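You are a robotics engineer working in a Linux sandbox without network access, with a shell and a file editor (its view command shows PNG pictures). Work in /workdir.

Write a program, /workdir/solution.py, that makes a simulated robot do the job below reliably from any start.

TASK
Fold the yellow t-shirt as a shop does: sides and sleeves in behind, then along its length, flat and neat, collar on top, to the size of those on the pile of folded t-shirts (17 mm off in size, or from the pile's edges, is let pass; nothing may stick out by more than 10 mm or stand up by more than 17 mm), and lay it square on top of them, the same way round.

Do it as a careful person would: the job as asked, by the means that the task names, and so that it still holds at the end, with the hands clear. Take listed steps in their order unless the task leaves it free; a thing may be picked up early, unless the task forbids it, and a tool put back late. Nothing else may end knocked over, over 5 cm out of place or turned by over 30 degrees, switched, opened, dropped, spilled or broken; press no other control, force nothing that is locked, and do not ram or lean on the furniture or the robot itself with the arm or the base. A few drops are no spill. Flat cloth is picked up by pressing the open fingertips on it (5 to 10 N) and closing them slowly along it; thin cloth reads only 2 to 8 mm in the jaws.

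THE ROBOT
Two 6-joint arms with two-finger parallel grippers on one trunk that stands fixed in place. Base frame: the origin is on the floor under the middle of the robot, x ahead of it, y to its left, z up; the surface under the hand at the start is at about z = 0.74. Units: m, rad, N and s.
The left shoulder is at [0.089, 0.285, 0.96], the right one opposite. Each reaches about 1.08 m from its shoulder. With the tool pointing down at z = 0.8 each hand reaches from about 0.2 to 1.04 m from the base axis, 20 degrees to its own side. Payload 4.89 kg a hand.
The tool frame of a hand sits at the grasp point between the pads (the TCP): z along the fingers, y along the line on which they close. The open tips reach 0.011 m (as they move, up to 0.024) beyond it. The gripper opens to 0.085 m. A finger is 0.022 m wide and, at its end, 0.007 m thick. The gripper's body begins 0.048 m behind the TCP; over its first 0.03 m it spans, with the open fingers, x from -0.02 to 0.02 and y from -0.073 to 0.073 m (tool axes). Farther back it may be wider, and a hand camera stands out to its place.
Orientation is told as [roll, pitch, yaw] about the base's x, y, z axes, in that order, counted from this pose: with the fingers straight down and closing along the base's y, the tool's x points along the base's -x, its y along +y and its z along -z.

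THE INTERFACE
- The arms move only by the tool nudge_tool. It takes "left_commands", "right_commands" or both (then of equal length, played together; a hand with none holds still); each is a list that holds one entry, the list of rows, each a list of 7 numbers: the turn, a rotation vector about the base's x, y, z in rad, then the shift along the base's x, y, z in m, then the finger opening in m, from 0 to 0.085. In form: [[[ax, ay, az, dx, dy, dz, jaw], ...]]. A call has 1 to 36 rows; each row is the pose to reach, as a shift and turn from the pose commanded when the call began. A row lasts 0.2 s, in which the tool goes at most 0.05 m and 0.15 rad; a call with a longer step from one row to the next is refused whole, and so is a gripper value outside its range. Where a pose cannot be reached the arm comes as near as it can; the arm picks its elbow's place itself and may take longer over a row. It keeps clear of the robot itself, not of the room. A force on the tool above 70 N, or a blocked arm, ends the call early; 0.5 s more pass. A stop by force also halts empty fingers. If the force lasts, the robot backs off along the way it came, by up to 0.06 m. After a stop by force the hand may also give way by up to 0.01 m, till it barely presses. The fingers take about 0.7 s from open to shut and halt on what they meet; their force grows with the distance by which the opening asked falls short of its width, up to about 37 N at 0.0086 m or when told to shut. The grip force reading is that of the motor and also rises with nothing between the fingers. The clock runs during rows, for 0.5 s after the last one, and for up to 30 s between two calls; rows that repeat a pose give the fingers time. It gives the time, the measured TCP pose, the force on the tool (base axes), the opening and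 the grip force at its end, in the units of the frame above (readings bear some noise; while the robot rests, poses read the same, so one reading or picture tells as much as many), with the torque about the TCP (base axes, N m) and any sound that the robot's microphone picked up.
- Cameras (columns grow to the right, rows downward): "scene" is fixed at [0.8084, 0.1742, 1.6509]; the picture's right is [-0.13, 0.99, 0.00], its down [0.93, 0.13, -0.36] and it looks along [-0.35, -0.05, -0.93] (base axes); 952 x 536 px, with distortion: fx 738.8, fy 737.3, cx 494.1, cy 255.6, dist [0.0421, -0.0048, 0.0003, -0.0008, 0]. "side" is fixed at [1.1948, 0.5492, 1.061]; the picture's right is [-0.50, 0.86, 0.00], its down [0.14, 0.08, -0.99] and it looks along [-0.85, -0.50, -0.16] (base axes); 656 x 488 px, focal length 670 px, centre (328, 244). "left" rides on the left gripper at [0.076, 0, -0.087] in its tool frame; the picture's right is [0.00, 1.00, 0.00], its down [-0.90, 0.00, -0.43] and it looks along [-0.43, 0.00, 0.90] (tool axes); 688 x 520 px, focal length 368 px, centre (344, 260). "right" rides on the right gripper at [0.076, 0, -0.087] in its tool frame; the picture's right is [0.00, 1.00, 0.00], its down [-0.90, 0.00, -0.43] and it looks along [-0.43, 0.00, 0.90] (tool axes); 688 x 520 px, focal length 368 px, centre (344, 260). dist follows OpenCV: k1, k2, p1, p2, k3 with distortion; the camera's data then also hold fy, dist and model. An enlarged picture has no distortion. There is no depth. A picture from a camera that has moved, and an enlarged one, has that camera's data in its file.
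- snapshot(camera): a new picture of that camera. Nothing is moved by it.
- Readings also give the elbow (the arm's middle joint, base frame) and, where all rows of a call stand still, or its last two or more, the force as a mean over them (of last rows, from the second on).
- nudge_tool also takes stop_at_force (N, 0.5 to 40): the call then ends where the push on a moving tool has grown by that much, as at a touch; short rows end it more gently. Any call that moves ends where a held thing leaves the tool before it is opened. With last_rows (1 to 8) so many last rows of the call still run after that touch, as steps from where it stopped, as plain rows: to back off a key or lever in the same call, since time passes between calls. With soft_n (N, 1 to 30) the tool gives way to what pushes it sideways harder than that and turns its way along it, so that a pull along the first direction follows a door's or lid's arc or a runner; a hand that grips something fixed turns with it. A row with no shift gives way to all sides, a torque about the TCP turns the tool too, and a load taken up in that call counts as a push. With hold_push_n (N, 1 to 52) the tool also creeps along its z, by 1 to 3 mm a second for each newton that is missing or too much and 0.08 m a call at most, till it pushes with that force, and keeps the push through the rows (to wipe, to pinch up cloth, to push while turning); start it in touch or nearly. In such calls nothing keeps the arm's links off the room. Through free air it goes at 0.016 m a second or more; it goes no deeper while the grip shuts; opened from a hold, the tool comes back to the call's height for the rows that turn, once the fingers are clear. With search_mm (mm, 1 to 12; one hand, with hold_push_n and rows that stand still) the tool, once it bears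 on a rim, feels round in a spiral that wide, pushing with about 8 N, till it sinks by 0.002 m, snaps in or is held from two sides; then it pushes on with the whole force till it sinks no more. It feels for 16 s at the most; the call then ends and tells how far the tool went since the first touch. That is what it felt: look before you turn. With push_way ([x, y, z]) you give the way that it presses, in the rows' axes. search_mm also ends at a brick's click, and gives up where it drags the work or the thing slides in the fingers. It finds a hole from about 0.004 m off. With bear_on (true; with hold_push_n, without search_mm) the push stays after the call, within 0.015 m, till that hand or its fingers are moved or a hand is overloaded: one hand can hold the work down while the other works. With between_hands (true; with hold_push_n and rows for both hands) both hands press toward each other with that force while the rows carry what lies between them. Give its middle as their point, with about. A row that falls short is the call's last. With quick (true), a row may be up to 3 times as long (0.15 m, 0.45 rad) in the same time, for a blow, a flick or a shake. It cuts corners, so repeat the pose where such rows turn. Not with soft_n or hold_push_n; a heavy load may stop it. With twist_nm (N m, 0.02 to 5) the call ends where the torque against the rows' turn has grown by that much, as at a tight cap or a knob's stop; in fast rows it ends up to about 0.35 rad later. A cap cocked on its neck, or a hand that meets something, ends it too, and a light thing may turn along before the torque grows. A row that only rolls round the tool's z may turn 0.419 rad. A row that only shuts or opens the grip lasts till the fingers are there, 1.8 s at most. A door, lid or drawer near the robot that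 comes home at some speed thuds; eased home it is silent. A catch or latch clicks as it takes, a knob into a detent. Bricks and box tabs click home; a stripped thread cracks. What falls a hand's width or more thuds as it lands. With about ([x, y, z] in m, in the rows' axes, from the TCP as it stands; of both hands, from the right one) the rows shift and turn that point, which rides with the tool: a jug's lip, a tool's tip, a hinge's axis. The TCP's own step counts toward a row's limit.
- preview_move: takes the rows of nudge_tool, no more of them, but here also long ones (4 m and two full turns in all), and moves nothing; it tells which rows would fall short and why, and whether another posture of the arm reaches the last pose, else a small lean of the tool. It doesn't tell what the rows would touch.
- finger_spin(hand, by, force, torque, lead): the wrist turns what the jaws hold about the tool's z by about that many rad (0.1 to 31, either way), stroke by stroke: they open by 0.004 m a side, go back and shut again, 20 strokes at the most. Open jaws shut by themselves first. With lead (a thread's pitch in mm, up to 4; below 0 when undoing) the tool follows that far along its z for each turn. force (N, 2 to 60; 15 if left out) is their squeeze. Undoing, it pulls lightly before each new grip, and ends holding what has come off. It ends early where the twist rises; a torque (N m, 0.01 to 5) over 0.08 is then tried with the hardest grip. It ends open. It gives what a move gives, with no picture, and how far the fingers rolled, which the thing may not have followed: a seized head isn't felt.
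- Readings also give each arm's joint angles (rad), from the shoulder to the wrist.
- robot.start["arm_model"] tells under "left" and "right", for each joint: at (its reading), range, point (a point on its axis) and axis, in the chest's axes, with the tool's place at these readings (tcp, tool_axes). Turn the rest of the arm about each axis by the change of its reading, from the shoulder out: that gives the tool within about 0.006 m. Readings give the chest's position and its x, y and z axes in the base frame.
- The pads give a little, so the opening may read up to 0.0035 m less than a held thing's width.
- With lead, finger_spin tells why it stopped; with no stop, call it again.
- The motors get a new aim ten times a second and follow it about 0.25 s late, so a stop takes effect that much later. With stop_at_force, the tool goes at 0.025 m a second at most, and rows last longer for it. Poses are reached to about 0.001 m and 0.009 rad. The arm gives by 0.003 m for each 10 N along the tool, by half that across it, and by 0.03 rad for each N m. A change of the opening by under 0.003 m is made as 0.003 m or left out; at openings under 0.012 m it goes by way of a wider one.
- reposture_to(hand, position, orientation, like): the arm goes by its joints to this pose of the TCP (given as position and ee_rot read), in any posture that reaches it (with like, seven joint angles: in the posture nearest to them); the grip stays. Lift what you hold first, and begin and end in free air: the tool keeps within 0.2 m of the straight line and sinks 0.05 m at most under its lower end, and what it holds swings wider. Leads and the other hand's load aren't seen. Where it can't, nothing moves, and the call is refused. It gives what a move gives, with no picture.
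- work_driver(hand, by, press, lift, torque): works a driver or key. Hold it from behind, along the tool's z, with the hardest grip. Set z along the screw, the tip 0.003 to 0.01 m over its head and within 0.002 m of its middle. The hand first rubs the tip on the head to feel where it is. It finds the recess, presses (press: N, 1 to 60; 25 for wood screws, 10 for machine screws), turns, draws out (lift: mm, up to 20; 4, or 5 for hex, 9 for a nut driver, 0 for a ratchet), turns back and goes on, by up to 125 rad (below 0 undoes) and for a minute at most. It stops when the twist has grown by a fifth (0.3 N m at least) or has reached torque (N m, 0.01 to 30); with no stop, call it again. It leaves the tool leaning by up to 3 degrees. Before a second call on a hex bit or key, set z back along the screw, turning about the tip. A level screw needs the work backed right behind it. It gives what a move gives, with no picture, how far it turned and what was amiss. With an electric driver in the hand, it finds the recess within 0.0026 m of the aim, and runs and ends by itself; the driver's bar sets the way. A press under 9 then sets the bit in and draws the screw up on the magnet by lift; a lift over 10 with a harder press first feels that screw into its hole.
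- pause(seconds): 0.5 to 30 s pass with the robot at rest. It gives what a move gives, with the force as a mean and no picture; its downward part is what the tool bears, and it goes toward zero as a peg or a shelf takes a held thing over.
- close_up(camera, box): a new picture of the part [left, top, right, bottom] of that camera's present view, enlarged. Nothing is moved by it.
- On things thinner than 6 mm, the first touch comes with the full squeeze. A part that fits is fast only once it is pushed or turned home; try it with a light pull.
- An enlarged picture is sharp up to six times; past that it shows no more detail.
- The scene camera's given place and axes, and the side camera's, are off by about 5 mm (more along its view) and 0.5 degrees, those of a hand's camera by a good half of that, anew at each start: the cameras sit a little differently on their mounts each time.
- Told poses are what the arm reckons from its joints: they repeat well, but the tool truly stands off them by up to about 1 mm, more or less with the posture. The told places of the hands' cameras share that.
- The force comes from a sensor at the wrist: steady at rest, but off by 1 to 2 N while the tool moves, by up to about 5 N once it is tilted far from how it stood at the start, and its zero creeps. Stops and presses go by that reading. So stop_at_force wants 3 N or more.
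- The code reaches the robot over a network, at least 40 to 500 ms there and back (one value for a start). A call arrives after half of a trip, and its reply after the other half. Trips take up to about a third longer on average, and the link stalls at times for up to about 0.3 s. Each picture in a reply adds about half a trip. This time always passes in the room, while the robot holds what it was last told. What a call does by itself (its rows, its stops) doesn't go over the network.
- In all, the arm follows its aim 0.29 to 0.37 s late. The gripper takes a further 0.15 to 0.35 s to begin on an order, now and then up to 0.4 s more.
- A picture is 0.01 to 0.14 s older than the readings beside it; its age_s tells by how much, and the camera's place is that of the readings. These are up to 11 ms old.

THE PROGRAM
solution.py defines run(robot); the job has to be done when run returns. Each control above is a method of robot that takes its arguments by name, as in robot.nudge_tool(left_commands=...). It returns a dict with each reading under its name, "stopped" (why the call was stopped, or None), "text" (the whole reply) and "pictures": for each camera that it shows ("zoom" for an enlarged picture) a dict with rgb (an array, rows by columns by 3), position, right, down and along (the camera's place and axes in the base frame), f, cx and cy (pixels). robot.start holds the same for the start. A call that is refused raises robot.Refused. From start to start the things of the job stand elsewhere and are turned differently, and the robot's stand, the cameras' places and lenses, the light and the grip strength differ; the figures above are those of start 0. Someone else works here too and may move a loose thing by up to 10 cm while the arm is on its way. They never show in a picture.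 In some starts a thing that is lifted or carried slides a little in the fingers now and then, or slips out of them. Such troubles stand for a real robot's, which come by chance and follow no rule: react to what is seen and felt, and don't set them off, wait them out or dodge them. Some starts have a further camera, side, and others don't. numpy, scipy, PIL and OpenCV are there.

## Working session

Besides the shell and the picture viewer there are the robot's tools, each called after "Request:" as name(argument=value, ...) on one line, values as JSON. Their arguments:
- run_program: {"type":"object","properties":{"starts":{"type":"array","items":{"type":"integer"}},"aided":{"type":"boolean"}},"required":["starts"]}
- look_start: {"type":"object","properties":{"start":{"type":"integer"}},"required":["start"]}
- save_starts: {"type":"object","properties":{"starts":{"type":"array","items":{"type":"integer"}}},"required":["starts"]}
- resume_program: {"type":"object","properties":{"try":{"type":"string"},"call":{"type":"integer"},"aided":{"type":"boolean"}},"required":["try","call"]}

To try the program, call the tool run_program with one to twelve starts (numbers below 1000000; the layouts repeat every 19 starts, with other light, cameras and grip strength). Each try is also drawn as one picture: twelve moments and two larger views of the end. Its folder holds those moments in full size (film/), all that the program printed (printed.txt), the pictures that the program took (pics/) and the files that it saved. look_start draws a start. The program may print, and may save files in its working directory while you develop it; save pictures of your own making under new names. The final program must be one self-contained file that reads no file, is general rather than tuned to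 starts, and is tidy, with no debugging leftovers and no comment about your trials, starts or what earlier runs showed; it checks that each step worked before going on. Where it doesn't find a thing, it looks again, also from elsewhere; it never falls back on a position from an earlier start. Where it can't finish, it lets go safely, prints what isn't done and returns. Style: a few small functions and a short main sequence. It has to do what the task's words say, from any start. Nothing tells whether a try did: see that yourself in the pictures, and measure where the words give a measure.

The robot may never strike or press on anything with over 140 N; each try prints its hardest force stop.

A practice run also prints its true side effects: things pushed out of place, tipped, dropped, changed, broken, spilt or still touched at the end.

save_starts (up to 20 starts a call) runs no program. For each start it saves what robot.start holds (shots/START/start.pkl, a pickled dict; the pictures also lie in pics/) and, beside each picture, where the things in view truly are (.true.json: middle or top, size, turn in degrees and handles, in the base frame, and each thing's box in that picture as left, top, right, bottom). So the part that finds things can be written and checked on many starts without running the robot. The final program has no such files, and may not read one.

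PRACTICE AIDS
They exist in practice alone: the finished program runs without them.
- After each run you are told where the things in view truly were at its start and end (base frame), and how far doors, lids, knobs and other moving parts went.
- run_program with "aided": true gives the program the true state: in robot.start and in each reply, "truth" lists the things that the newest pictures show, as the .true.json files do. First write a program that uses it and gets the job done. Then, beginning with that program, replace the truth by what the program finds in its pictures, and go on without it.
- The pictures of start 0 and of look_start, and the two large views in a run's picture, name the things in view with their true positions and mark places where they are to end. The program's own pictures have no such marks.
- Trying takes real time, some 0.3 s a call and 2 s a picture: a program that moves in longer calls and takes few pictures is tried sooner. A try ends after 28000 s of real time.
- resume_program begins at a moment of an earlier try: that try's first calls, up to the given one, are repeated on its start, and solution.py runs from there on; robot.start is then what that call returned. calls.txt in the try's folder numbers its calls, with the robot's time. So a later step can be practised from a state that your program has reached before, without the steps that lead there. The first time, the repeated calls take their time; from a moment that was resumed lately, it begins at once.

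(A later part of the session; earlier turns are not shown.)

```bash
cd /workdir && sed -n 1,520p main.py
```

```text
"""Spread out a crumpled yellow t-shirt, fold it as a shop does and lay it on the pile.

Places and directions on the table are complex numbers x + iy of the base frame.
A hand's pose is [x, y, height of the shut fingertips over the table, yaw, lean x, lean y, opening].
"""
from itertools import product
from types import SimpleNamespace

import cv2
import numpy as np
from scipy.ndimage import gaussian_filter, gaussian_filter1d
from scipy.spatial import cKDTree
from scipy.spatial.transform import Rotation

HANDS = ("left", "right")
SIDE = {"left": 1, "right": -1}
OTHER = {"left": "right", "right": "left"}
BASE = {"left": 0.06 + 0.42j, "right": 0.06 - 0.42j}
BASE_Z, TABLE_Z, TABLE_DEPTH = 0.96, 0.74, 0.70
FINGERTIP, OPEN = 0.0245, 0.085
TOOL_DOWN = np.diag([-1.0, 1.0, -1.0])
UP = np.array([0.0, 0.0, 1.0])


class Setback(Exception):
    """A step did not work; the shirt has to be looked at anew."""


# ---------------------------------------------------------------- geometry

def unit(z):
    return z / (np.abs(z) + 1e-12)


def dot(a, b):
    return (a * np.conj(b)).real


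def length(v):
    return np.linalg.norm(v, axis=-1)


def space(z, height=0.0):
    return np.stack(np.broadcast_arrays(np.real(z), np.imag(z), height), -1)


def plane(p):
    return p[..., 0] + 1j * p[..., 1]


def pose(place, height, yaw, lean=0j, jaw=0.0):
    return np.array([place.real, place.imag, height, yaw, np.real(lean), np.imag(lean), jaw])


def moved(q, shift=0j, rise=0.0, jaw=None):
    q = q + pose(complex(shift), rise, 0.0)
    return q if jaw is None else np.r_[q[:6], jaw]


def tool_frames(poses):
    """TCP positions and tool axes of poses."""
    q = np.atleast_2d(poses)
    turn = Rotation.from_rotvec(space(-1j * plane(q[:, 4:6]))) * Rotation.from_rotvec(q[:, 3:4] * UP)
    axes = turn.as_matrix() @ TOOL_DOWN
    return q[:, :3] + TABLE_Z * UP - FINGERTIP * axes[:, :, 2], axes


def pose_at(hand, tip, axes, jaw):
    """The pose with the fingertips at a point over the table and the tool along given axes."""
    lean = unit(plane(axes[:, 2])) * np.arccos(np.clip(-axes[2, 2], -1, 1))
    ahead = -plane(Rotation.from_rotvec(space(1j * lean)).apply(axes[:, 0]))
    return pose(plane(tip), tip[2], yaw_of(hand, plane(tip), ahead), lean, jaw)


def heading_to(hand, offset):
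    """The direction of an arm's plane when its wrist is at an offset from its base."""
    return unit(offset) * np.exp(1j * SIDE[hand] * np.arcsin(np.minimum(1, 0.134 / np.abs(offset))))


def yaw_of(hand, place, ahead):
    """The yaw that turns the side opposite the camera to a direction, within the wrist's range."""
    heading = heading_to(hand, place - BASE[hand])
    return np.angle(heading) + np.angle(ahead / heading)


# ---------------------------------------------------------------- the arms

HAND_BALLS = np.array([
    (0, 0, 0.005, 0.018), (0, 0.035, -0.04, 0.026), (0, -0.035, -0.04, 0.026), (0, 0.04, -0.07, 0.026),
    (0, -0.04, -0.07, 0.026), (0, 0, -0.105, 0.045), (0, 0, -0.16, 0.045), (0, 0, -0.21, 0.045),
    (0, 0, -0.262, 0.05), (0.08, 0, -0.095, 0.028), (-0.055, 0, -0.10, 0.03)])
RADII = np.r_[HAND_BALLS[:, 3], [0.05] * 4, [0.045] * 5, 0.07, 0.075]
UPPER_ARM, FOREARM, ARM_SPAN = 0.425, 0.392, 0.797


def posture(hand, poses):
    """How far the arm is stretched, its wrist roll, and the centres of balls that cover it."""
    tcp, axes = tool_frames(poses)
    side, base, fingers = SIDE[hand], space(BASE[hand], BASE_Z), axes[:, :, 2]
    wrist = tcp - 0.242 * fingers - base
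    heading = heading_to(hand, plane(wrist))
    ahead, across = space(heading), side * space(1j * heading)
    link = side * np.cross(fingers, across)
    link /= length(link)[:, None]
    knuckle = wrist - 0.1 * link
    forearm_end = knuckle + 0.127 * across
    out, high = (forearm_end * ahead).sum(1), forearm_end[:, 2]
    span = np.hypot(out, high)
    lift = np.arctan2(high, out) + np.arccos(
        np.clip((span ** 2 + UPPER_ARM ** 2 - FOREARM ** 2) / (2 * UPPER_ARM * span), -1, 1))
    elbow = UPPER_ARM * (np.cos(lift)[:, None] * ahead + np.sin(lift)[:, None] * UP)
    arm = [knuckle + 0.03 * link, knuckle - 0.02 * link, (knuckle + forearm_end) / 2, forearm_end + 0.015 * across]
    arm += [forearm_end + t * (elbow - forearm_end) for t in (0.18, 0.36, 0.54, 0.72, 0.88, 1)]
    arm.append(elbow - 0.14 * across)
    balls = np.concatenate([tcp[:, None] + np.einsum("nij,kj->nki", axes, HAND_BALLS[:, :3]),
                            np.stack(arm, 1) + base], 1)
    roll = np.arctan2(-(axes[:, :, 0] * np.cross(link, fingers)).sum(1), -(axes[:, :, 0] * link).sum(1))
    return span, roll, balls


def within_reach(hand, poses, way=None):
    """The poses, leaning away from the shoulder (or a given way) as far as it takes to reach them."""
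    poses = np.atleast_2d(poses)
    outward = np.zeros_like(poses)
    outward[:, 4:6] = space(unit(plane(poses) - BASE[hand]) if way is None else way)[..., :2]
    outward[posture(hand, poses)[0] <= ARM_SPAN] = 0
    low, high = np.zeros((len(poses), 1)), np.full((len(poses), 1), 1.2)
    for _ in range(9 if outward.any() else 0):
        middle = (low + high) / 2
        reached = posture(hand, poses + middle * outward)[0][:, None] <= ARM_SPAN
        low, high = np.where(reached, low, middle), np.where(reached, middle, high)
    return poses + high * outward


def timed(start, paths, speed=0.048, turn=0.14):
    """Rows that take the hands from their start poses through the paths, in step with each other."""
    count = max(len(path) for path in paths.values())
    keys = {h: np.array([start[h], *paths.get(h, [])]) for h in HANDS}
    keys = {h: np.pad(k, ((0, count + 1 - len(k)), (0, 0)), "edge") for h, k in keys.items()}
    fine, limit = {h: [keys[h][:1]] for h in HANDS}, []
    for i, step in enumerate(np.broadcast_to(speed, count)):
        change = {h: keys[h][i + 1] - keys[h][i] for h in HANDS}
        n = 1 + int(max(max(6 * length(d[:3]) / step, 6 * length(d[3:6]) / turn) for d in change.values()))
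        for h in HANDS:
            fine[h].append(keys[h][i] + np.arange(1, n + 1)[:, None] / n * change[h])
        limit += [step] * n
    fine = {h: within_reach(h, np.concatenate(fine[h])) for h in HANDS}
    effort = 0
    for h in HANDS:
        tcp, axes = tool_frames(fine[h])
        turns = Rotation.from_matrix(axes[1:] @ axes[:-1].transpose(0, 2, 1)).magnitude()
        effort = np.maximum(effort, np.maximum(length(np.diff(tcp, axis=0)) / limit, turns / turn))
    clock = np.r_[0, np.cumsum(effort + 1e-9)]
    n = int(np.ceil(clock[-1]))
    ticks = clock[-1] * np.arange(1, n + 1) / n
    return {h: np.stack([np.interp(ticks, clock, column) for column in fine[h].T], 1) for h in HANDS}


def clearance(rows, table):
    """The least room (m) that rows leave between the arms, to the wall and table, and in reach."""
    room, balls = [], {}
    for h in HANDS:
        span, roll, balls[h] = posture(h, rows[h])
        room += [10 * (ARM_SPAN + 0.006 - span.max()), 0.3 * (3.0 - np.abs(roll).max()),
                 (TABLE_DEPTH - table.local(plane(balls[h])).imag - RADII).min(),
                 (balls[h][:, 5:, 2] - RADII[5:]).min() - TABLE_Z + 0.01]
    apart = length(balls["left"][:, :, None] - balls["right"][:, None]) - RADII[:, None] - RADII
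    return min(*room, apart.min())


class Arms:
    """Moves the two hands along checked paths and keeps track of where they are."""

    def __init__(self, robot, table):
        self.robot, self.table, self.reading = robot, table, robot.start
        self.pose, self.aim, self.unsure = {}, {}, set()
        for h in HANDS:
            self.take_reading(h)

    def take_reading(self, hand):
        axes = Rotation.from_euler("xyz", self.reading[hand + "_ee_rot"]).as_matrix() @ TOOL_DOWN
        tip = np.array(self.reading[hand + "_position"]) + FINGERTIP * axes[:, 2] - TABLE_Z * UP
        jaw = self.pose[hand][6] if hand in self.pose else min(OPEN, self.reading[hand + "_gripper_width"])
        self.pose[hand] = self.aim[hand] = pose_at(hand, tip, axes, jaw)

    def room(self, paths, start=None):
        return clearance(timed(start or self.aim, paths), self.table)

    def move(self, paths, speed=0.048, **options):
        """Follows the paths; returns whether a stop that was asked for ended the move."""
        rows = timed(self.aim, paths, speed)
        if clearance(rows, self.table) < min(0.012, clearance(self.pose, self.table) - 0.003):
            raise Setback("no room for a move")
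        touched = self.play({h: rows[h] for h in paths}, **options)
        if not touched and not options:
            self.aim.update({h: path[-1] for h, path in paths.items()})
        return touched

    def play(self, rows, **options):
        for first in range(0, len(next(iter(rows.values()))), 36):
            commands = {}
            for h, poses in rows.items():
                part = np.asarray(poses[first:first + 36])
                tcp, axes = tool_frames(np.vstack([self.pose[h], part]))
                turns = Rotation.from_matrix(axes[1:] @ axes[0].T).as_rotvec()
                commands[h + "_commands"] = [np.c_[turns, tcp[1:] - tcp[0], np.clip(part[:, 6], 0, OPEN)].tolist()]
                self.pose[h] = self.aim[h] = part[-1]
            self.reading = self.robot.nudge_tool(**commands, **options)
            stopped = self.reading["stopped"]
            short = any(length(tool_frames(self.pose[h])[0][0] - self.reading[h + "_position"]) > 0.012 for h in rows)
            for h in rows:
                if stopped or short or "hold_push_n" in options:
                    self.unsure.add(h)
                    self.take_reading(h)
                elif h in self.unsure and self.pose[h][2] > 0.07:
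                    self.unsure.remove(h)
                    self.take_reading(h)
            if stopped and "stop_at_force" in options and "as was asked" in stopped:
                return True
            if stopped or short and "hold_push_n" not in options:
                raise Setback(stopped or "a hand fell short of its aim")
        return False

    def holds(self, hand):
        return self.pose[hand][6] == 0 and self.reading[hand + "_gripper_width"] > 0.0007

    def picture(self, camera):
        return self.robot.snapshot(camera=camera)["pictures"][camera]


# ---------------------------------------------------------------- seeing

def project(picture, points):
    """Pixel places of points in space."""
    d = points - np.asarray(picture["position"])
    depth = np.maximum(d @ np.asarray(picture["along"]), 1e-3)
    x, y = d @ np.asarray(picture["right"]) / depth, d @ np.asarray(picture["down"]) / depth
    if picture.get("dist") is not None:
        k1, k2, p1, p2, k3 = picture["dist"]
        r2 = np.minimum(x * x + y * y, 1.5)
        gain = 1 + k1 * r2 + k2 * r2 ** 2 + k3 * r2 ** 3
        x, y = x * gain + 2 * p1 * x * y + p2 * (r2 + 2 * x * x), y * gain + p1 * (r2 + 2 * y * y) + 2 * p2 * x * y
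    columns, rows = picture["f"] * x + picture["cx"], picture.get("fy", picture["f"]) * y + picture["cy"]
    return np.clip(columns, -9, 9999).astype(np.float32), np.clip(rows, -9, 9999).astype(np.float32)


def hsv(rgb):
    return cv2.cvtColor(rgb, cv2.COLOR_RGB2HSV).astype(int).transpose(2, 0, 1)


class Table:
    """The table's corner next to the robot; local places are u + iv, u along its front, v toward the wall."""

    def __init__(self, pictures):
        grid = np.add.outer(np.arange(-0.3, 1.3, 0.005), 1j * np.arange(-1.1, 1.1, 0.005))
        floor = top = 0
        for picture in pictures:
            hue, saturation, value = hsv(cv2.GaussianBlur(picture["rgb"], (0, 0), 1))
            wood = ((hue < 16) | (hue > 170)) & (saturation > 75) & (value > 25) & (value < 175)
            pale = (saturation < 85) & (value > 95) & ~wood
            pixels = project(picture, space(grid, TABLE_Z))
            floor = np.minimum(1, floor + cv2.remap(wood.astype(np.float32), *pixels, cv2.INTER_LINEAR))
            top = np.minimum(1, top + cv2.remap(pale.astype(np.float32), *pixels, cv2.INTER_LINEAR))
        top = top * (1 - floor)
        edge = (cv2.dilate(floor, np.ones((3, 3))) > 0.5) & (top > 0.5)
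        slope = np.gradient(cv2.GaussianBlur(top - floor, (0, 0), 2))
        points, inward = grid[edge], unit(slope[0] + 1j * slope[1])[edge]

        def border(direction):
            votes, bins = np.histogram(dot(points[dot(inward, direction) > 0.9], direction), np.arange(-1.5, 1.5, 0.004))
            votes = np.convolve(votes, [1, 2, 1], "same")
            return np.sqrt(votes.max()), (bins[votes.argmax()] + 0.002) * direction

        self.along = max(np.exp(1j * np.radians(np.arange(-90, 180, 0.5))), key=lambda d: border(d)[0] + border(-1j * d)[0])
        self.back = -1j * self.along
        self.corner = border(self.along)[1] + border(self.back)[1]

    def place(self, local):
        return self.corner + self.along * np.conj(local)

    def local(self, place):
        return np.conj((place - self.corner) / self.along)


def top_view(pictures, grid, height):
    """What hand pictures show above the fingers, as seen from straight above a grid of places."""
    points = space(grid, TABLE_Z + height)
    view, nearest = np.zeros(grid.shape + (3,), np.uint8), np.full(grid.shape, np.inf)
    for picture in pictures:
        columns, rows = project(picture, points)
        high, wide = picture["rgb"].shape[:2]
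        distance = length(points - picture["position"])
        better = (columns >= 0) & (columns < wide - 1) & (rows >= 0) & (rows < 0.58 * high) & (distance < nearest)
        view[better] = cv2.remap(picture["rgb"], columns, rows, cv2.INTER_LINEAR)[better]
        nearest[better] = distance[better]
    return view


def is_yellow(rgb):
    hue, saturation, value = hsv(rgb)
    return (hue > 14) & (hue < 34) & (saturation > 135) & (value > 50)


def largest_patch(mask, grid):
    """The largest patch of a mask: its filled area and its outline with outward normals."""
    mask = cv2.morphologyEx(mask.astype(np.uint8), cv2.MORPH_OPEN, np.ones((3, 3)))
    contours = cv2.findContours(mask, cv2.RETR_EXTERNAL, cv2.CHAIN_APPROX_NONE)[0]
    if not contours:
        return None
    contour = max(contours, key=cv2.contourArea)
    filled = cv2.drawContours(np.zeros_like(mask), [contour], 0, 1, -1).astype(bool)
    points = grid[contour[:, 0, 1], contour[:, 0, 0]]
    smooth = gaussian_filter1d(points, 6, mode="wrap")
    normals = 1j * unit(np.roll(smooth, 1) - np.roll(smooth, -1))
    normals *= np.sign(dot(points - points.mean(), normals).sum())
    return SimpleNamespace(filled=filled, area=filled.sum() * abs(grid[0, 1] - grid[0, 0]) ** 2, centre=grid[filled].mean(),
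                           points=gaussian_filter1d(points, 1.5, mode="wrap"), normals=normals)


# Half the outline of the flat shirt: from between the collar's tips, real part up, imaginary part sideways.
CUFF_TOP, CUFF_BOTTOM, HEM_CORNER = -0.114 + 0.25j, -0.194 + 0.195j, -0.42 + 0.152j
HALF_OUTLINE = [("neck", -0.019), ("neck", -0.0135 + 0.03j), ("shoulder", 0.0515j), ("shoulder", -0.0095 + 0.061j),
                ("shoulder", -0.0235 + 0.089j), ("sleeve", -0.041 + 0.133j), ("sleeve", -0.052 + 0.155j),
                ("cuff", CUFF_TOP), ("armpit", CUFF_BOTTOM), ("side", -0.18 + 0.158j), ("hem", HEM_CORNER),
                (None, HEM_CORNER.real)]


def mirrored(z, side):
    return z.real + 1j * side * np.imag(z)


def make_pattern():
    rows = []
    for (part, a), (_, b) in zip(HALF_OUTLINE, HALF_OUTLINE[1:]):
        n = round(abs(b - a) / 0.004)
        rows += [(mirrored(a + (k + 0.5) / n * (b - a), side), mirrored(-1j * unit(b - a), side), part, side,
                  {"neck": 2.5, "shoulder": 2.0, "side": 0.6, "hem": 0.6}.get(part, 1.0))
                 for k in range(n) for side in (1, -1)]
    return SimpleNamespace(**dict(zip(("points", "normals", "part", "side", "weight"), map(np.array, zip(*rows)))))


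PATTERN = make_pattern()


def settle_pattern(patch, tree, neck, up):
    """Draws the pattern onto the outline; gives its place and how well each of its points is met."""
    for slack in (0.015, 0.01, 0.007, 0.005, 0.004, 0.004, 0.006):
        points, normals = neck + up * PATTERN.points, up * PATTERN.normals
        distance, nearest = tree.query(space(points))
        met = np.exp(-(distance / slack) ** 2 / 2) * (dot(normals, patch.normals[nearest]) > 0.85)
        slopes = np.c_[normals.real, normals.imag, dot(1j * (points - neck), normals)]
        weighted = slopes.T * met * PATTERN.weight
        dx, dy, turn = np.linalg.solve(weighted @ slopes + np.diag([0.1, 0.1, 0.002]),
                                       weighted @ dot(patch.points[nearest] - points, normals))
        neck, up = neck + dx + 1j * dy, up * np.exp(1j * turn)
    return neck, up, met


def fit_pattern(patch):
    """The place of the flat pattern that explains most of a shirt's outline."""
    points, normals, guesses = patch.points[::4], patch.normals[::4], []
    for up in np.exp(1j * np.radians(np.arange(0, 360, 3))):
        i, j = np.nonzero(dot(normals[:, None], up * PATTERN.normals) > 0.95)
        chest = points[i] - up * (PATTERN.points[j] + 0.15) - patch.centre
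        votes = gaussian_filter(np.histogram2d(chest.real, chest.imag, 100, [[-0.25, 0.25]] * 2, weights=PATTERN.weight[j])[0], 1)
        row, column = np.unravel_index(votes.argmax(), votes.shape)
        guesses.append((votes.max(), patch.centre + 0.005 * complex(row - 49.5, column - 49.5) + 0.15 * up, up))
    peaks = [g for k, g in enumerate(guesses) if g[0] >= max(guesses[k - 1][0], guesses[(k + 1) % len(guesses)][0])]
    tree = cKDTree(space(patch.points))
    fits = [settle_pattern(patch, tree, neck, up) for _, neck, up in sorted(peaks, key=lambda g: -g[0])[:12]]
    return max(fits, key=lambda fit: fit[2] @ PATTERN.weight)


class Shirt:
    """The yellow shirt in a view from above."""

    def __init__(self, view, grid, patch):
        self.points, self.normals, self.centre, self.area = patch.points, patch.normals, patch.centre, patch.area
        self.neck, self.up, self.met = fit_pattern(patch)
        hue, saturation, value = hsv(view)
        printed = patch.filled & (saturation > 70) & (value > 40) & ((hue < 7) | (hue > 85))
        self.face_up = printed.sum() * abs(grid[0, 1] - grid[0, 0]) ** 2 > 2e-4

    def shows(self, part, side=0):
        """How much of a part of the pattern the outline follows, from 0 to 1."""
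        return self.met[(PATTERN.part == part) & (PATTERN.side != -side)].mean()

    def place(self, local, side=1):
        return self.neck + self.up * mirrored(local, side)

    def edge_near(self, place):
        k = np.abs(self.points - place).argmin()
        return self.points[k], self.normals[k]

    def farthest(self, direction):
        return self.points[dot(self.points, direction).argmax()]


# ---------------------------------------------------------------- looking about

def rest_pose(arms, hand):
    """A pose beside the table from which the hand is out of the way."""
    table = arms.table
    choices = [pose(BASE[hand] + 0.42 * np.exp(1j * a), 0.32, a, jaw=OPEN) for a in SIDE[hand] * np.arange(-0.6, 0.7, 0.1)]
    wall = [TABLE_DEPTH - (table.local(plane(posture(hand, q)[2])).imag + RADII).max() for q in choices]
    return choices[max(k for k, room in enumerate(wall) if room >= min(0.06, max(wall)))]


def detours(start, goals, rest):
    """Ways for both hands from start to goals, from plain ones to ever more devious ones."""
    yield {h: [start[h], goals[h]] for h in HANDS}
    for h in HANDS:
        yield {h: [start[h], goals[h]], OTHER[h]: [start[OTHER[h]], start[OTHER[h]], goals[OTHER[h]]]}
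    yield {h: [start[h], rest[h], goals[h]] for h in HANDS}
    chance = np.random.default_rng(0)
    for _ in range(150):
        way = {}
        for h in HANDS:
            aside = [moved(q, 0.08 * (unit(plane(q) - plane(ends[OTHER[h]])) + complex(*chance.normal(size=2))), chance.uniform(0, 0.12))
                     for q, ends in ((start[h], start), (goals[h], goals))]
            way[h] = [aside[0], (*aside, rest[h])[chance.integers(3)], aside[1], goals[h]]
        yield way


def travel(arms, goals, height=0.2):
    """Takes empty hands to poses by a free way; the hand that has no goal goes to rest."""
    rest = {h: rest_pose(arms, h) for h in HANDS}
    goals = {**rest, **goals}
    raised = {h: moved(arms.aim[h], rise=max(0.0, min(height, goals[h][2]) - arms.aim[h][2])) for h in HANDS}
    enough = min(0.035, clearance(arms.pose, arms.table), arms.room({h: [goals[h]] for h in HANDS}, goals)) - 0.005
    tried = []
    for way in detours(raised, goals, rest):
        tried.append((arms.room(way), way))
        if tried[-1][0] > enough:
            break
    arms.move(max(tried, key=lambda t: t[0])[1])


def survey(arms, leans=(-0.35, 0.2)):
    """Pictures of the free end of the table from above."""
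    table, pictures = arms.table, []
    for lean in leans:
        travel(arms, {"right": pose(table.place(0.22 + 0.28j), 0.40, np.angle(table.along), lean * table.along, OPEN)})
        pictures.append(arms.picture("right"))
    return pictures


def see_yellow(arms, height):
    grid = arms.table.place(np.add.outer(np.arange(0.9, -0.1, -0.001), 1j * np.arange(-0.08, 0.72, 0.001)))
    view = top_view(survey(arms), grid, height)
    patch = largest_patch(is_yellow(view), grid)
    if patch is None or patch.area < 0.01:
        raise Setback("the yellow t-shirt is not in view")
    return view, grid, patch


def see_shirt(arms):
    return Shirt(*see_yellow(arms, 0.002))


class Bundle:
    """The box round something folded; its own places count up (real) and sideways (imaginary) from its centre."""

    def __init__(self, view, grid, patch, up):
        turns = up * np.exp(1j * np.radians(np.arange(-30, 30, 0.25)))
        seen = patch.points / turns[:, None]
        spread = lambda values: np.subtract(*np.percentile(values, [90, 10], axis=1))
        self.up = turns[(spread(seen.real) + 2 * spread(seen.imag)).argmin()]
        points, normals = patch.points / self.up, patch.normals / self.up
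        left, right = (np.median(points.imag[side * normals.imag > 0.85]) for side in (1, -1))
        top, bottom = points.real.max(), np.median(points.real[normals.real < -0.85])
        self.centre = self.up * complex(top + bottom, left + right) / 2
        self.length, self.width, self.points = top - bottom, left - right, patch.points
        self.outline = (patch.points - self.centre) / self.up

    def place(self, local):
        return self.centre + self.up * local

    def edge_toward(self, direction, start=0j):
        """Where a ray from one of its own places leaves the outline."""
        seen = (self.outline - start) / direction
        return self.points[np.where(np.abs(seen.imag) < 0.004, seen.real, -1).argmax()]


def see_bundle(arms, up, height=0.01):
    return Bundle(*see_yellow(arms, height), up)


# ---------------------------------------------------------------- gripping

def fingertip_shortfall(opening):
    return FINGERTIP - np.interp(opening, [0, 0.02, 0.04, 0.06, 0.085], [0.0245, 0.0247, 0.023, 0.0193, 0.011])


def edge_grips(hand, edge, outward, bite=0.028, tilt=0j, gap=0.009):
    """Poses with one open finger just outside an edge of the cloth and one pressing on it.

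    Far out the hand leans along its pads, for which it may have to turn a little against the edge.
    """
    opening = bite + gap
    for twist in (0, 0.25, -0.25, 0.5, -0.5):
        closing = outward * np.exp(1j * twist)
        place = edge - (bite - opening / 2) * closing
        pads = 1j * closing * np.sign(dot(1j * closing, place - BASE[hand]))
        q = within_reach(hand, pose(place, 0.0, np.angle(pads), pads * dot(tilt, pads) - 0.05 * closing, opening), pads)[0]
        if length(q[4:6]) < 0.7:
            q[2] = 0.009 * abs(tool_frames(q)[1][0, 2, 0]) - fingertip_shortfall(opening) - 0.0005
            grips = [np.r_[q[:3], yaw_of(hand, place, ahead), q[4:]] for ahead in (pads, -pads)]
            return sorted(grips, key=lambda grip: abs(posture(hand, grip)[1][0]))
    return []


def pinch(arms, grips, outwards):
    """Presses the open fingertips on the cloth and shuts them, the inner finger staying where it is."""
    travel(arms, {h: moved(q, rise=0.11) for h, q in grips.items()})
    arms.move({h: [moved(q, rise=0.008), q] for h, q in grips.items()}, speed=[0.035, 0.005])
    rows = {}
    for h, q in grips.items():
        openings, closing = np.r_[np.linspace(q[6], 0.013, 5)[1:], 0, 0], 1j * np.exp(1j * q[3])
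        inward = -closing * np.sign(dot(closing, outwards[h]))
```

```bash
cd /workdir && sed -n 520,781p main.py
```

```text
        inward = -closing * np.sign(dot(closing, outwards[h]))
        rows[h] = [moved(q, inward * (q[6] - w) / 2, fingertip_shortfall(q[6]) - fingertip_shortfall(w), w) for w in openings]
    arms.play(rows)
    if not all(arms.holds(h) for h in grips):
        let_go(arms, {h: 0j for h in grips})
        raise Setback("a pinch came up empty")


def let_go(arms, away):
    """Opens the hands and draws them off the cloth."""
    arms.play({h: [moved(arms.pose[h], rise=0.01 * abs(tool_frames(arms.pose[h])[1][0, 2, 1]), jaw=0.02)] for h in away})
    ways = [{h: [moved(arms.aim[h], part * shift, 0.008), moved(arms.aim[h], 1.2 * part * shift, 0.09)] for h, shift in away.items()}
            for part in (1, 0.5, 0, -0.5)]
    arms.move(next((way for way in ways if arms.room(way) > 0.015), ways[-1]), speed=[0.02, 0.04])


# ---------------------------------------------------------------- spreading the shirt out

def strain(hand, places, easy):
    """A cost that grows as places get hard to reach."""
    distance = np.abs(places - BASE[hand])
    return (np.maximum(0, distance - easy) / 0.12) ** 2 + 400 * np.maximum(0, distance - 1.01) + 30 * np.maximum(0, 0.38 - distance)


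def lay_choices(table, pile, hold):
    """Ends and directions for dragging a hanging shirt out flat, the best first."""
    ends = table.place(np.add.outer(np.arange(0.0, 0.56, 0.015), 1j * np.arange(0.05, 0.6, 0.015))).reshape(-1, 1)
    across = np.exp(1j * np.radians(np.arange(15, 166, 5)))
    turned = hold.body * across / hold.across
    forward = 1j * across * np.sign(dot(1j * across, turned))
    forward = {True: forward, False: -forward, None: np.r_[forward, -forward]}[hold.flip]
    across = np.resize(across, forward.shape)
    cost = (np.angle(across / hold.across) / 1.5) ** 2 + (np.angle(across / 1j) / 1.2) ** 4 + 0 * ends.real
    for h in HANDS:
        end = ends + SIDE[h] * hold.half * across
        cost += strain(h, end, 0.88) + 0.5 * strain(h, end - (hold.drop + 0.05) * forward, 0.8)
        cost += 2 * strain(h, end - hold.drop * forward, 0.82)
    for corner in hold.footprint:
        for side in (1, -1):
            spot = ends + forward * mirrored(corner, side)
            local = table.local(spot)
            for margin in (local.real, local.imag, TABLE_DEPTH - 0.1 - local.imag, 0.55 - local.real):
                cost += (np.maximum(0, 0.04 - margin) / 0.025) ** 2
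    order = np.argsort(cost, axis=None)[np.arange(25) ** 2]
    return [(cost[i, j], ends[i, 0], forward[j], across[j]) for i, j in zip(*np.unravel_index(order, cost.shape))]


def lay_paths(hold, grips, end, forward, across, half):
    """Paths that lift the gripped cloth, and that drag it out along the table."""
    lift, drag = {}, {}
    for h, q in grips.items():
        yaw = q[3] + np.angle(across / hold.across)
        if hold.square:
            yaw += np.angle((np.exp(1j * yaw) / forward) ** 2) / 2
        finish, tilt = end + SIDE[h] * half * across, -SIDE[h] * hold.tilt * across
        begin = finish - (hold.drop + 0.05) * forward
        top = pose(begin, hold.drop + 0.04, yaw, -SIDE[h] * max(hold.tilt, 0.7 * hold.splay) * across)
        splay = hold.splay * SIDE[h] * np.sign(dot(across, 1j * forward))
        middle = np.mean([plane(g) for g in grips.values()])
        lift[h] = [moved(q, rise=0.05, jaw=0)]
        for t in (0.25, 0.5, 0.75):
            step = lift[h][0] + t * (top - lift[h][0])
            centre = middle + t * (end - (hold.drop + 0.05) * forward - middle)
            step[:2] = space(centre + SIDE[h] * half * hold.across * (across / hold.across) ** t)[:2]
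            step[2] = 0.05 + (hold.drop - 0.01) * t ** 0.6
            lift[h].append(step)
        lift[h].append(top)
        drag[h] = [moved(top, 0.02 * forward, -0.04), pose(finish - 0.09 * forward, 0.08, yaw + 0.7 * splay, tilt - 0.3 * forward * np.exp(1j * splay)),
                   pose(finish, 0.012, yaw + splay, tilt - 0.55 * forward * np.exp(1j * splay))]
    return lift, drag


def plan_lay(arms, pile, edges, body, **hold):
    """The cheapest safe way to take two edges (place, outward normal) and lay the shirt out by them."""
    plans = []
    for pair in (edges, edges[::-1]):
        edge = dict(zip(HANDS, pair))
        line = edge["left"][0] - edge["right"][0]
        plan = SimpleNamespace(across=unit(line), body=body, outwards={h: edge[h][1] for h in HANDS}, **hold)
        plan.tilt = float(np.clip(3 * (0.15 - abs(line) / 2), 0, 0.25))
        options = [edge_grips(h, *edge[h], plan.bite, -SIDE[h] * plan.tilt * plan.across) for h in HANDS]
        options = [dict(zip(HANDS, grips)) for grips in product(*options)]
        options = [grips for grips in options if clearance(grips, arms.table) > 0.02]
        for choice, plan.grips in product(lay_choices(arms.table, pile, plan), options):
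            cost, plan.end, plan.forward, plan.turned = choice
            lift, drag = lay_paths(plan, plan.grips, plan.end, plan.forward, plan.turned, min(plan.half, abs(line) / 2))
            wide = lay_paths(plan, plan.grips, plan.end, plan.forward, plan.turned, plan.half)[1]
            if all(arms.room({h: lift[h] + path[h] for h in HANDS}, plan.grips) > 0.02 for path in (drag, wide)):
                plan.cost = cost + sum(strain(h, edge[h][0], 0.88) for h in HANDS)
                plans.append(plan)
                break
    return min(plans, key=lambda p: p.cost, default=None)


def lay_out(arms, plan):
    """Takes the shirt in both hands, pulls it taut and drags it out flat."""
    pinch(arms, plan.grips, plan.outwards)
    held = {h: arms.pose[h] for h in HANDS}
    apart = lambda: abs(plane(arms.pose["left"]) - plane(arms.pose["right"])) / 2
    route = (plan, held, plan.end, plan.forward, plan.turned)
    arms.move(lay_paths(*route, min(plan.half, apart()))[0])
    half = apart()
    if plan.half > half + 0.003:
        taut = arms.move({h: path[-1:] for h, path in lay_paths(*route, plan.half)[0].items()}, stop_at_force=3)
        half = apart() - 0.008 * taut
    arms.move(lay_paths(*route, half)[1])
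    let_go(arms, {h: -0.035 * unit(plane(arms.pose[h][4:6])) for h in HANDS})


def by_shoulders(arms, pile, shirt, flip, wide=0.17):
    line, edges = np.array([z for _, z in HALF_OUTLINE[3:8]]), []
    for side in (1, -1):
        out = np.arange(wide, 0.135, -0.005)
        spots = [shirt.place(z, side) for z in np.interp(out, line.imag, line.real) + 1j * out]
        misses = np.array([abs(shirt.edge_near(spot)[0] - spot) for spot in spots])
        edges.append((shirt.edge_near(spots[np.maximum(misses, 0.006).argmin()])[0], shirt.up * np.exp(0.53j * side)))
    return plan_lay(arms, pile, edges, -shirt.up, flip=flip, half=wide + 0.005, drop=0.35, bite=0.028, square=True, splay=0.53,
                    footprint=[z + 0.085 for z in (0.05j, CUFF_TOP, HEM_CORNER)])


def by_hem(arms, pile, shirt, flip):
    corners = [shirt.farthest(shirt.up * (-1 + 0.8j * side)) for side in (1, -1)]
    along = unit(corners[0] - corners[1])
    edges = [(shirt.edge_near(corner - 0.022 * side * along + 0.004j * along)[0], 1j * along) for corner, side in zip(corners, (1, -1))]
    return plan_lay(arms, pile, edges, shirt.up, flip=flip, half=0.13, drop=0.41, bite=0.028, square=True, splay=0.0,
                    footprint=[0.01 + 0.155j, -0.3 + 0.25j, -0.41 + 0.07j])


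def by_ends(arms, pile, shirt, skip=0):
    """Takes two corners of a heap that lie far apart."""
    n = len(shirt.points)
    bulge = dot(2 * shirt.points - np.roll(shirt.points, 25) - np.roll(shirt.points, -25), shirt.normals)
    corners = [k for k in range(n) if bulge[k] > 0.008 and bulge[k] == bulge[np.arange(k - 20, k + 21) % n].max()]
    pairs = sorted(((a, b) for a in corners for b in corners if a < b),
                   key=lambda ab: -abs(shirt.points[ab[0]] - shirt.points[ab[1]]) - bulge[list(ab)].sum())
    for pair in pairs[skip:skip + 5]:
        edges = [(shirt.points[k], shirt.normals[k]) for k in pair]
        plan = plan_lay(arms, pile, edges, 1j * unit(edges[0][0] - edges[1][0]), flip=None, half=0.24, drop=0.34, bite=0.036,
                        square=False, splay=0.0, footprint=[0.24j, -0.33 + 0.12j])
        if plan:
            return plan
    return None


# ---------------------------------------------------------------- folding

def easiest(arms, options, costs=0):
    """Which of several sets of paths is the easiest that has room; a hand without a path rests."""
    def effort(paths):
        return sum(strain(h, plane(np.array(p)), 0.7).max() + 0.05 * abs(posture(h, p)[1]).max() for h, p in paths.items())

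    rest = {h: rest_pose(arms, h) for h in HANDS}
    for k in np.argsort(np.add([effort(paths) for paths in options], costs)):
        above = {h: moved(p[0], rise=0.11) for h, p in options[k].items()}
        if arms.room({h: p + [moved(p[-1], rise=0.09)] for h, p in options[k].items()}, {**rest, **above}) > 0.02:
            return k
    raise Setback("the work is out of reach")


def follow(arms, paths, speed):
    travel(arms, {h: p[0] for h, p in paths.items()})
    arms.move({h: p[1:] for h, p in paths.items()}, speed)


def resting(q, level):
    """The pose at the height where the lowest corner of its fingers is at a level over the table."""
    slope = np.abs(tool_frames(q)[1][0, 2])
    return np.r_[q[:2], level + slope @ [0.011, 0.007 + q[6] / 2, -fingertip_shortfall(q[6])], q[3:]]


def fold_path(held, outward, crease, square, landing, arch):
    """The arc on which a held edge is carried over a crease; the fingers end pointing back at it."""
    radius = dot(plane(held) - crease, square)
    path = []
    for t in np.linspace(0, 1, 9)[1:]:
        step = moved(held, -radius * (1 - np.cos(np.pi * t)) * square, arch * radius * np.sin(np.pi * t) + landing * t ** 0.5, 0.0)
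        turn = 2 * t * np.angle(square / outward)
        step[3] += turn
        step[4:6] += space(0.65 * t * outward * np.exp(1j * turn))[:2]
        path.append(step)
    return path


def two_handed(arms, edges, bite, onward, gap=0.009):
    """The easiest grips on two edges (place, outward normal), each with the path that goes on from it."""
    options, outwards, costs = [], [], []
    for pair in (edges, edges[::-1]):
        edge = dict(zip(HANDS, pair))
        across = unit(edge["left"][0] - edge["right"][0])
        ways = [[(tilt, [q] + onward(q, edge[h][1])) for tilt in (0, 0.25, 0.45, 0.65)
                 for q in edge_grips(h, *edge[h], bite, -SIDE[h] * tilt * across, gap)] for h in HANDS]
        for left, right in product(*ways):
            options.append({"left": left[1], "right": right[1]})
            outwards.append({h: edge[h][1] for h in HANDS})
            costs.append(3 * (left[0] ** 2 + right[0] ** 2) + (np.angle(across / 1j) / 1.3) ** 4)
    best = easiest(arms, options, costs)
    return options[best], outwards[best]


def fold(arms, edges, crease, square, landing, arch=0.8, bite=0.028):
    """Takes two edges (place, outward normal) and folds them over a crease that runs square to a direction."""
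    paths, outward = two_handed(arms, edges, bite, lambda q, outward: fold_path(q, outward, crease, square, landing, arch))
    pinch(arms, {h: path[0] for h, path in paths.items()}, outward)
    arms.move({h: fold_path(arms.pose[h], outward[h], crease, square, landing, arch) for h in HANDS}, speed=0.04)
    let_go(arms, {h: -0.035 * square ** 2 / outward[h] for h in HANDS})


def fold_side(arms, shirt, side, at_shoulder, at_hem):
    corners = {s: shirt.farthest(shirt.up * (-1 + 0.8j * s)) for s in (1, -1)}
    hem = (corners[1] + corners[-1]) / 2
    up = unit(shirt.neck - hem)
    crease = shirt.neck + up * (-0.026 + 1j * side * at_shoulder)
    square = 1j * side * unit(crease - hem - 1j * side * up * at_hem)
    k = np.abs(shirt.points - shirt.place(0.45 * CUFF_TOP + 0.55 * CUFF_BOTTOM, side)).argmin()
    facing = shirt.normals[np.arange(k - 12, k + 13) % len(shirt.points)].mean()
    cuff = shirt.points[k], square * np.exp(1j * np.clip(np.angle(facing / square), -0.7, 0.7))
    fold(arms, [cuff, (shirt.edge_near(corners[side] + 0.02 * up + 0.004 * square)[0], square)], crease + 0.004 * square, square, 0.016)


def fold_top_over(arms, strip, long, arch):
    edges = [(strip.edge_toward(1, 0.076j * side), strip.up) for side in (1, -1)]
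    fold(arms, edges, strip.place(strip.length / 2 - long - 0.012), strip.up, 0.025, arch, bite=0.036)


def fold_hem_up(arms, strip, long, arch):
    edges = [(strip.edge_toward(-1, 0.063j * side), -strip.up) for side in (1, -1)]
    fold(arms, edges, strip.place(strip.length / 2 - long - 0.012), -strip.up, 0.025, arch, bite=0.032)


# ---------------------------------------------------------------- onto the pile

def carrying(hand, grip, up, place, height, new_up, trail):
    """The pose that has the grip's bundle hang with its front toward new_up, or trail that way by an angle."""
    turn = Rotation.from_rotvec(trail * space(-1j * new_up)) * Rotation.from_rotvec(np.angle(-new_up / up) * UP)
    return pose_at(hand, space(place, height), turn.as_matrix() @ tool_frames(grip)[1][0], 0.0)


def stack_paths(hand, grip, up, pile, long, inset, trail=0.95):
    """Paths that lift a bundle by its fold, swing it over to the pile and lay it down on its other face."""
    hang, start = long - inset, plane(grip)
    end = pile.centre - (pile.length / 2 - inset) * pile.up
    begin = end + (hang + 0.02) * pile.up
    lifted = moved(grip, 0.6 * hang * up, hang + 0.03, 0.0)
    lift = [moved(grip, 0.1 * hang * up, 0.3 * hang, 0.0), lifted]
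    lay = [carrying(hand, grip, up, end + along * pile.up, pile.height + high, pile.up, trail * part) for along, high, part in (
        (hang + 0.02, hang + 0.04, 0.0), (hang + 0.015, hang - 0.005, 0.1), (0.62 * hang, 0.55 * hang, 0.5), (0.2 * hang, 0.06, 0.85), (0.0, 0.02, 1.0))]
    return lift + [moved(lifted, rise=pile.height + 0.01), lay[0]], lay[1:]


def stack(arms, bundle, pile, bite=0.04, trail=0.95):
    edge, options = bundle.edge_toward(-1), []
    for h, lean in product(HANDS, (0, 0.25, -0.25, 0.5, -0.5)):
        for q in edge_grips(h, edge, -bundle.up, bite, 1j * lean * bundle.up, gap=0.012):
            held = moved(q, (bite + 0.012) / 2 * bundle.up, jaw=0.0)
            lift, lay = stack_paths(h, held, bundle.up, pile, bundle.length, bite, trail)
            stretch = max(0.0, posture(h, lay)[0].max() - ARM_SPAN)
            options.append((abs(lean) + 10 * stretch, {h: [q] + lift + lay}))
    (hand, path), = easiest(arms, [paths for _, paths in options], [cost for cost, _ in options]).items()
    pinch(arms, {hand: path[0]}, {hand: -bundle.up})
    arms.move({hand: path[1:5]}, 0.04)
    arms.move({hand: path[5:]}, 0.03)
    let_go(arms, {hand: -0.05 * pile.up})
```

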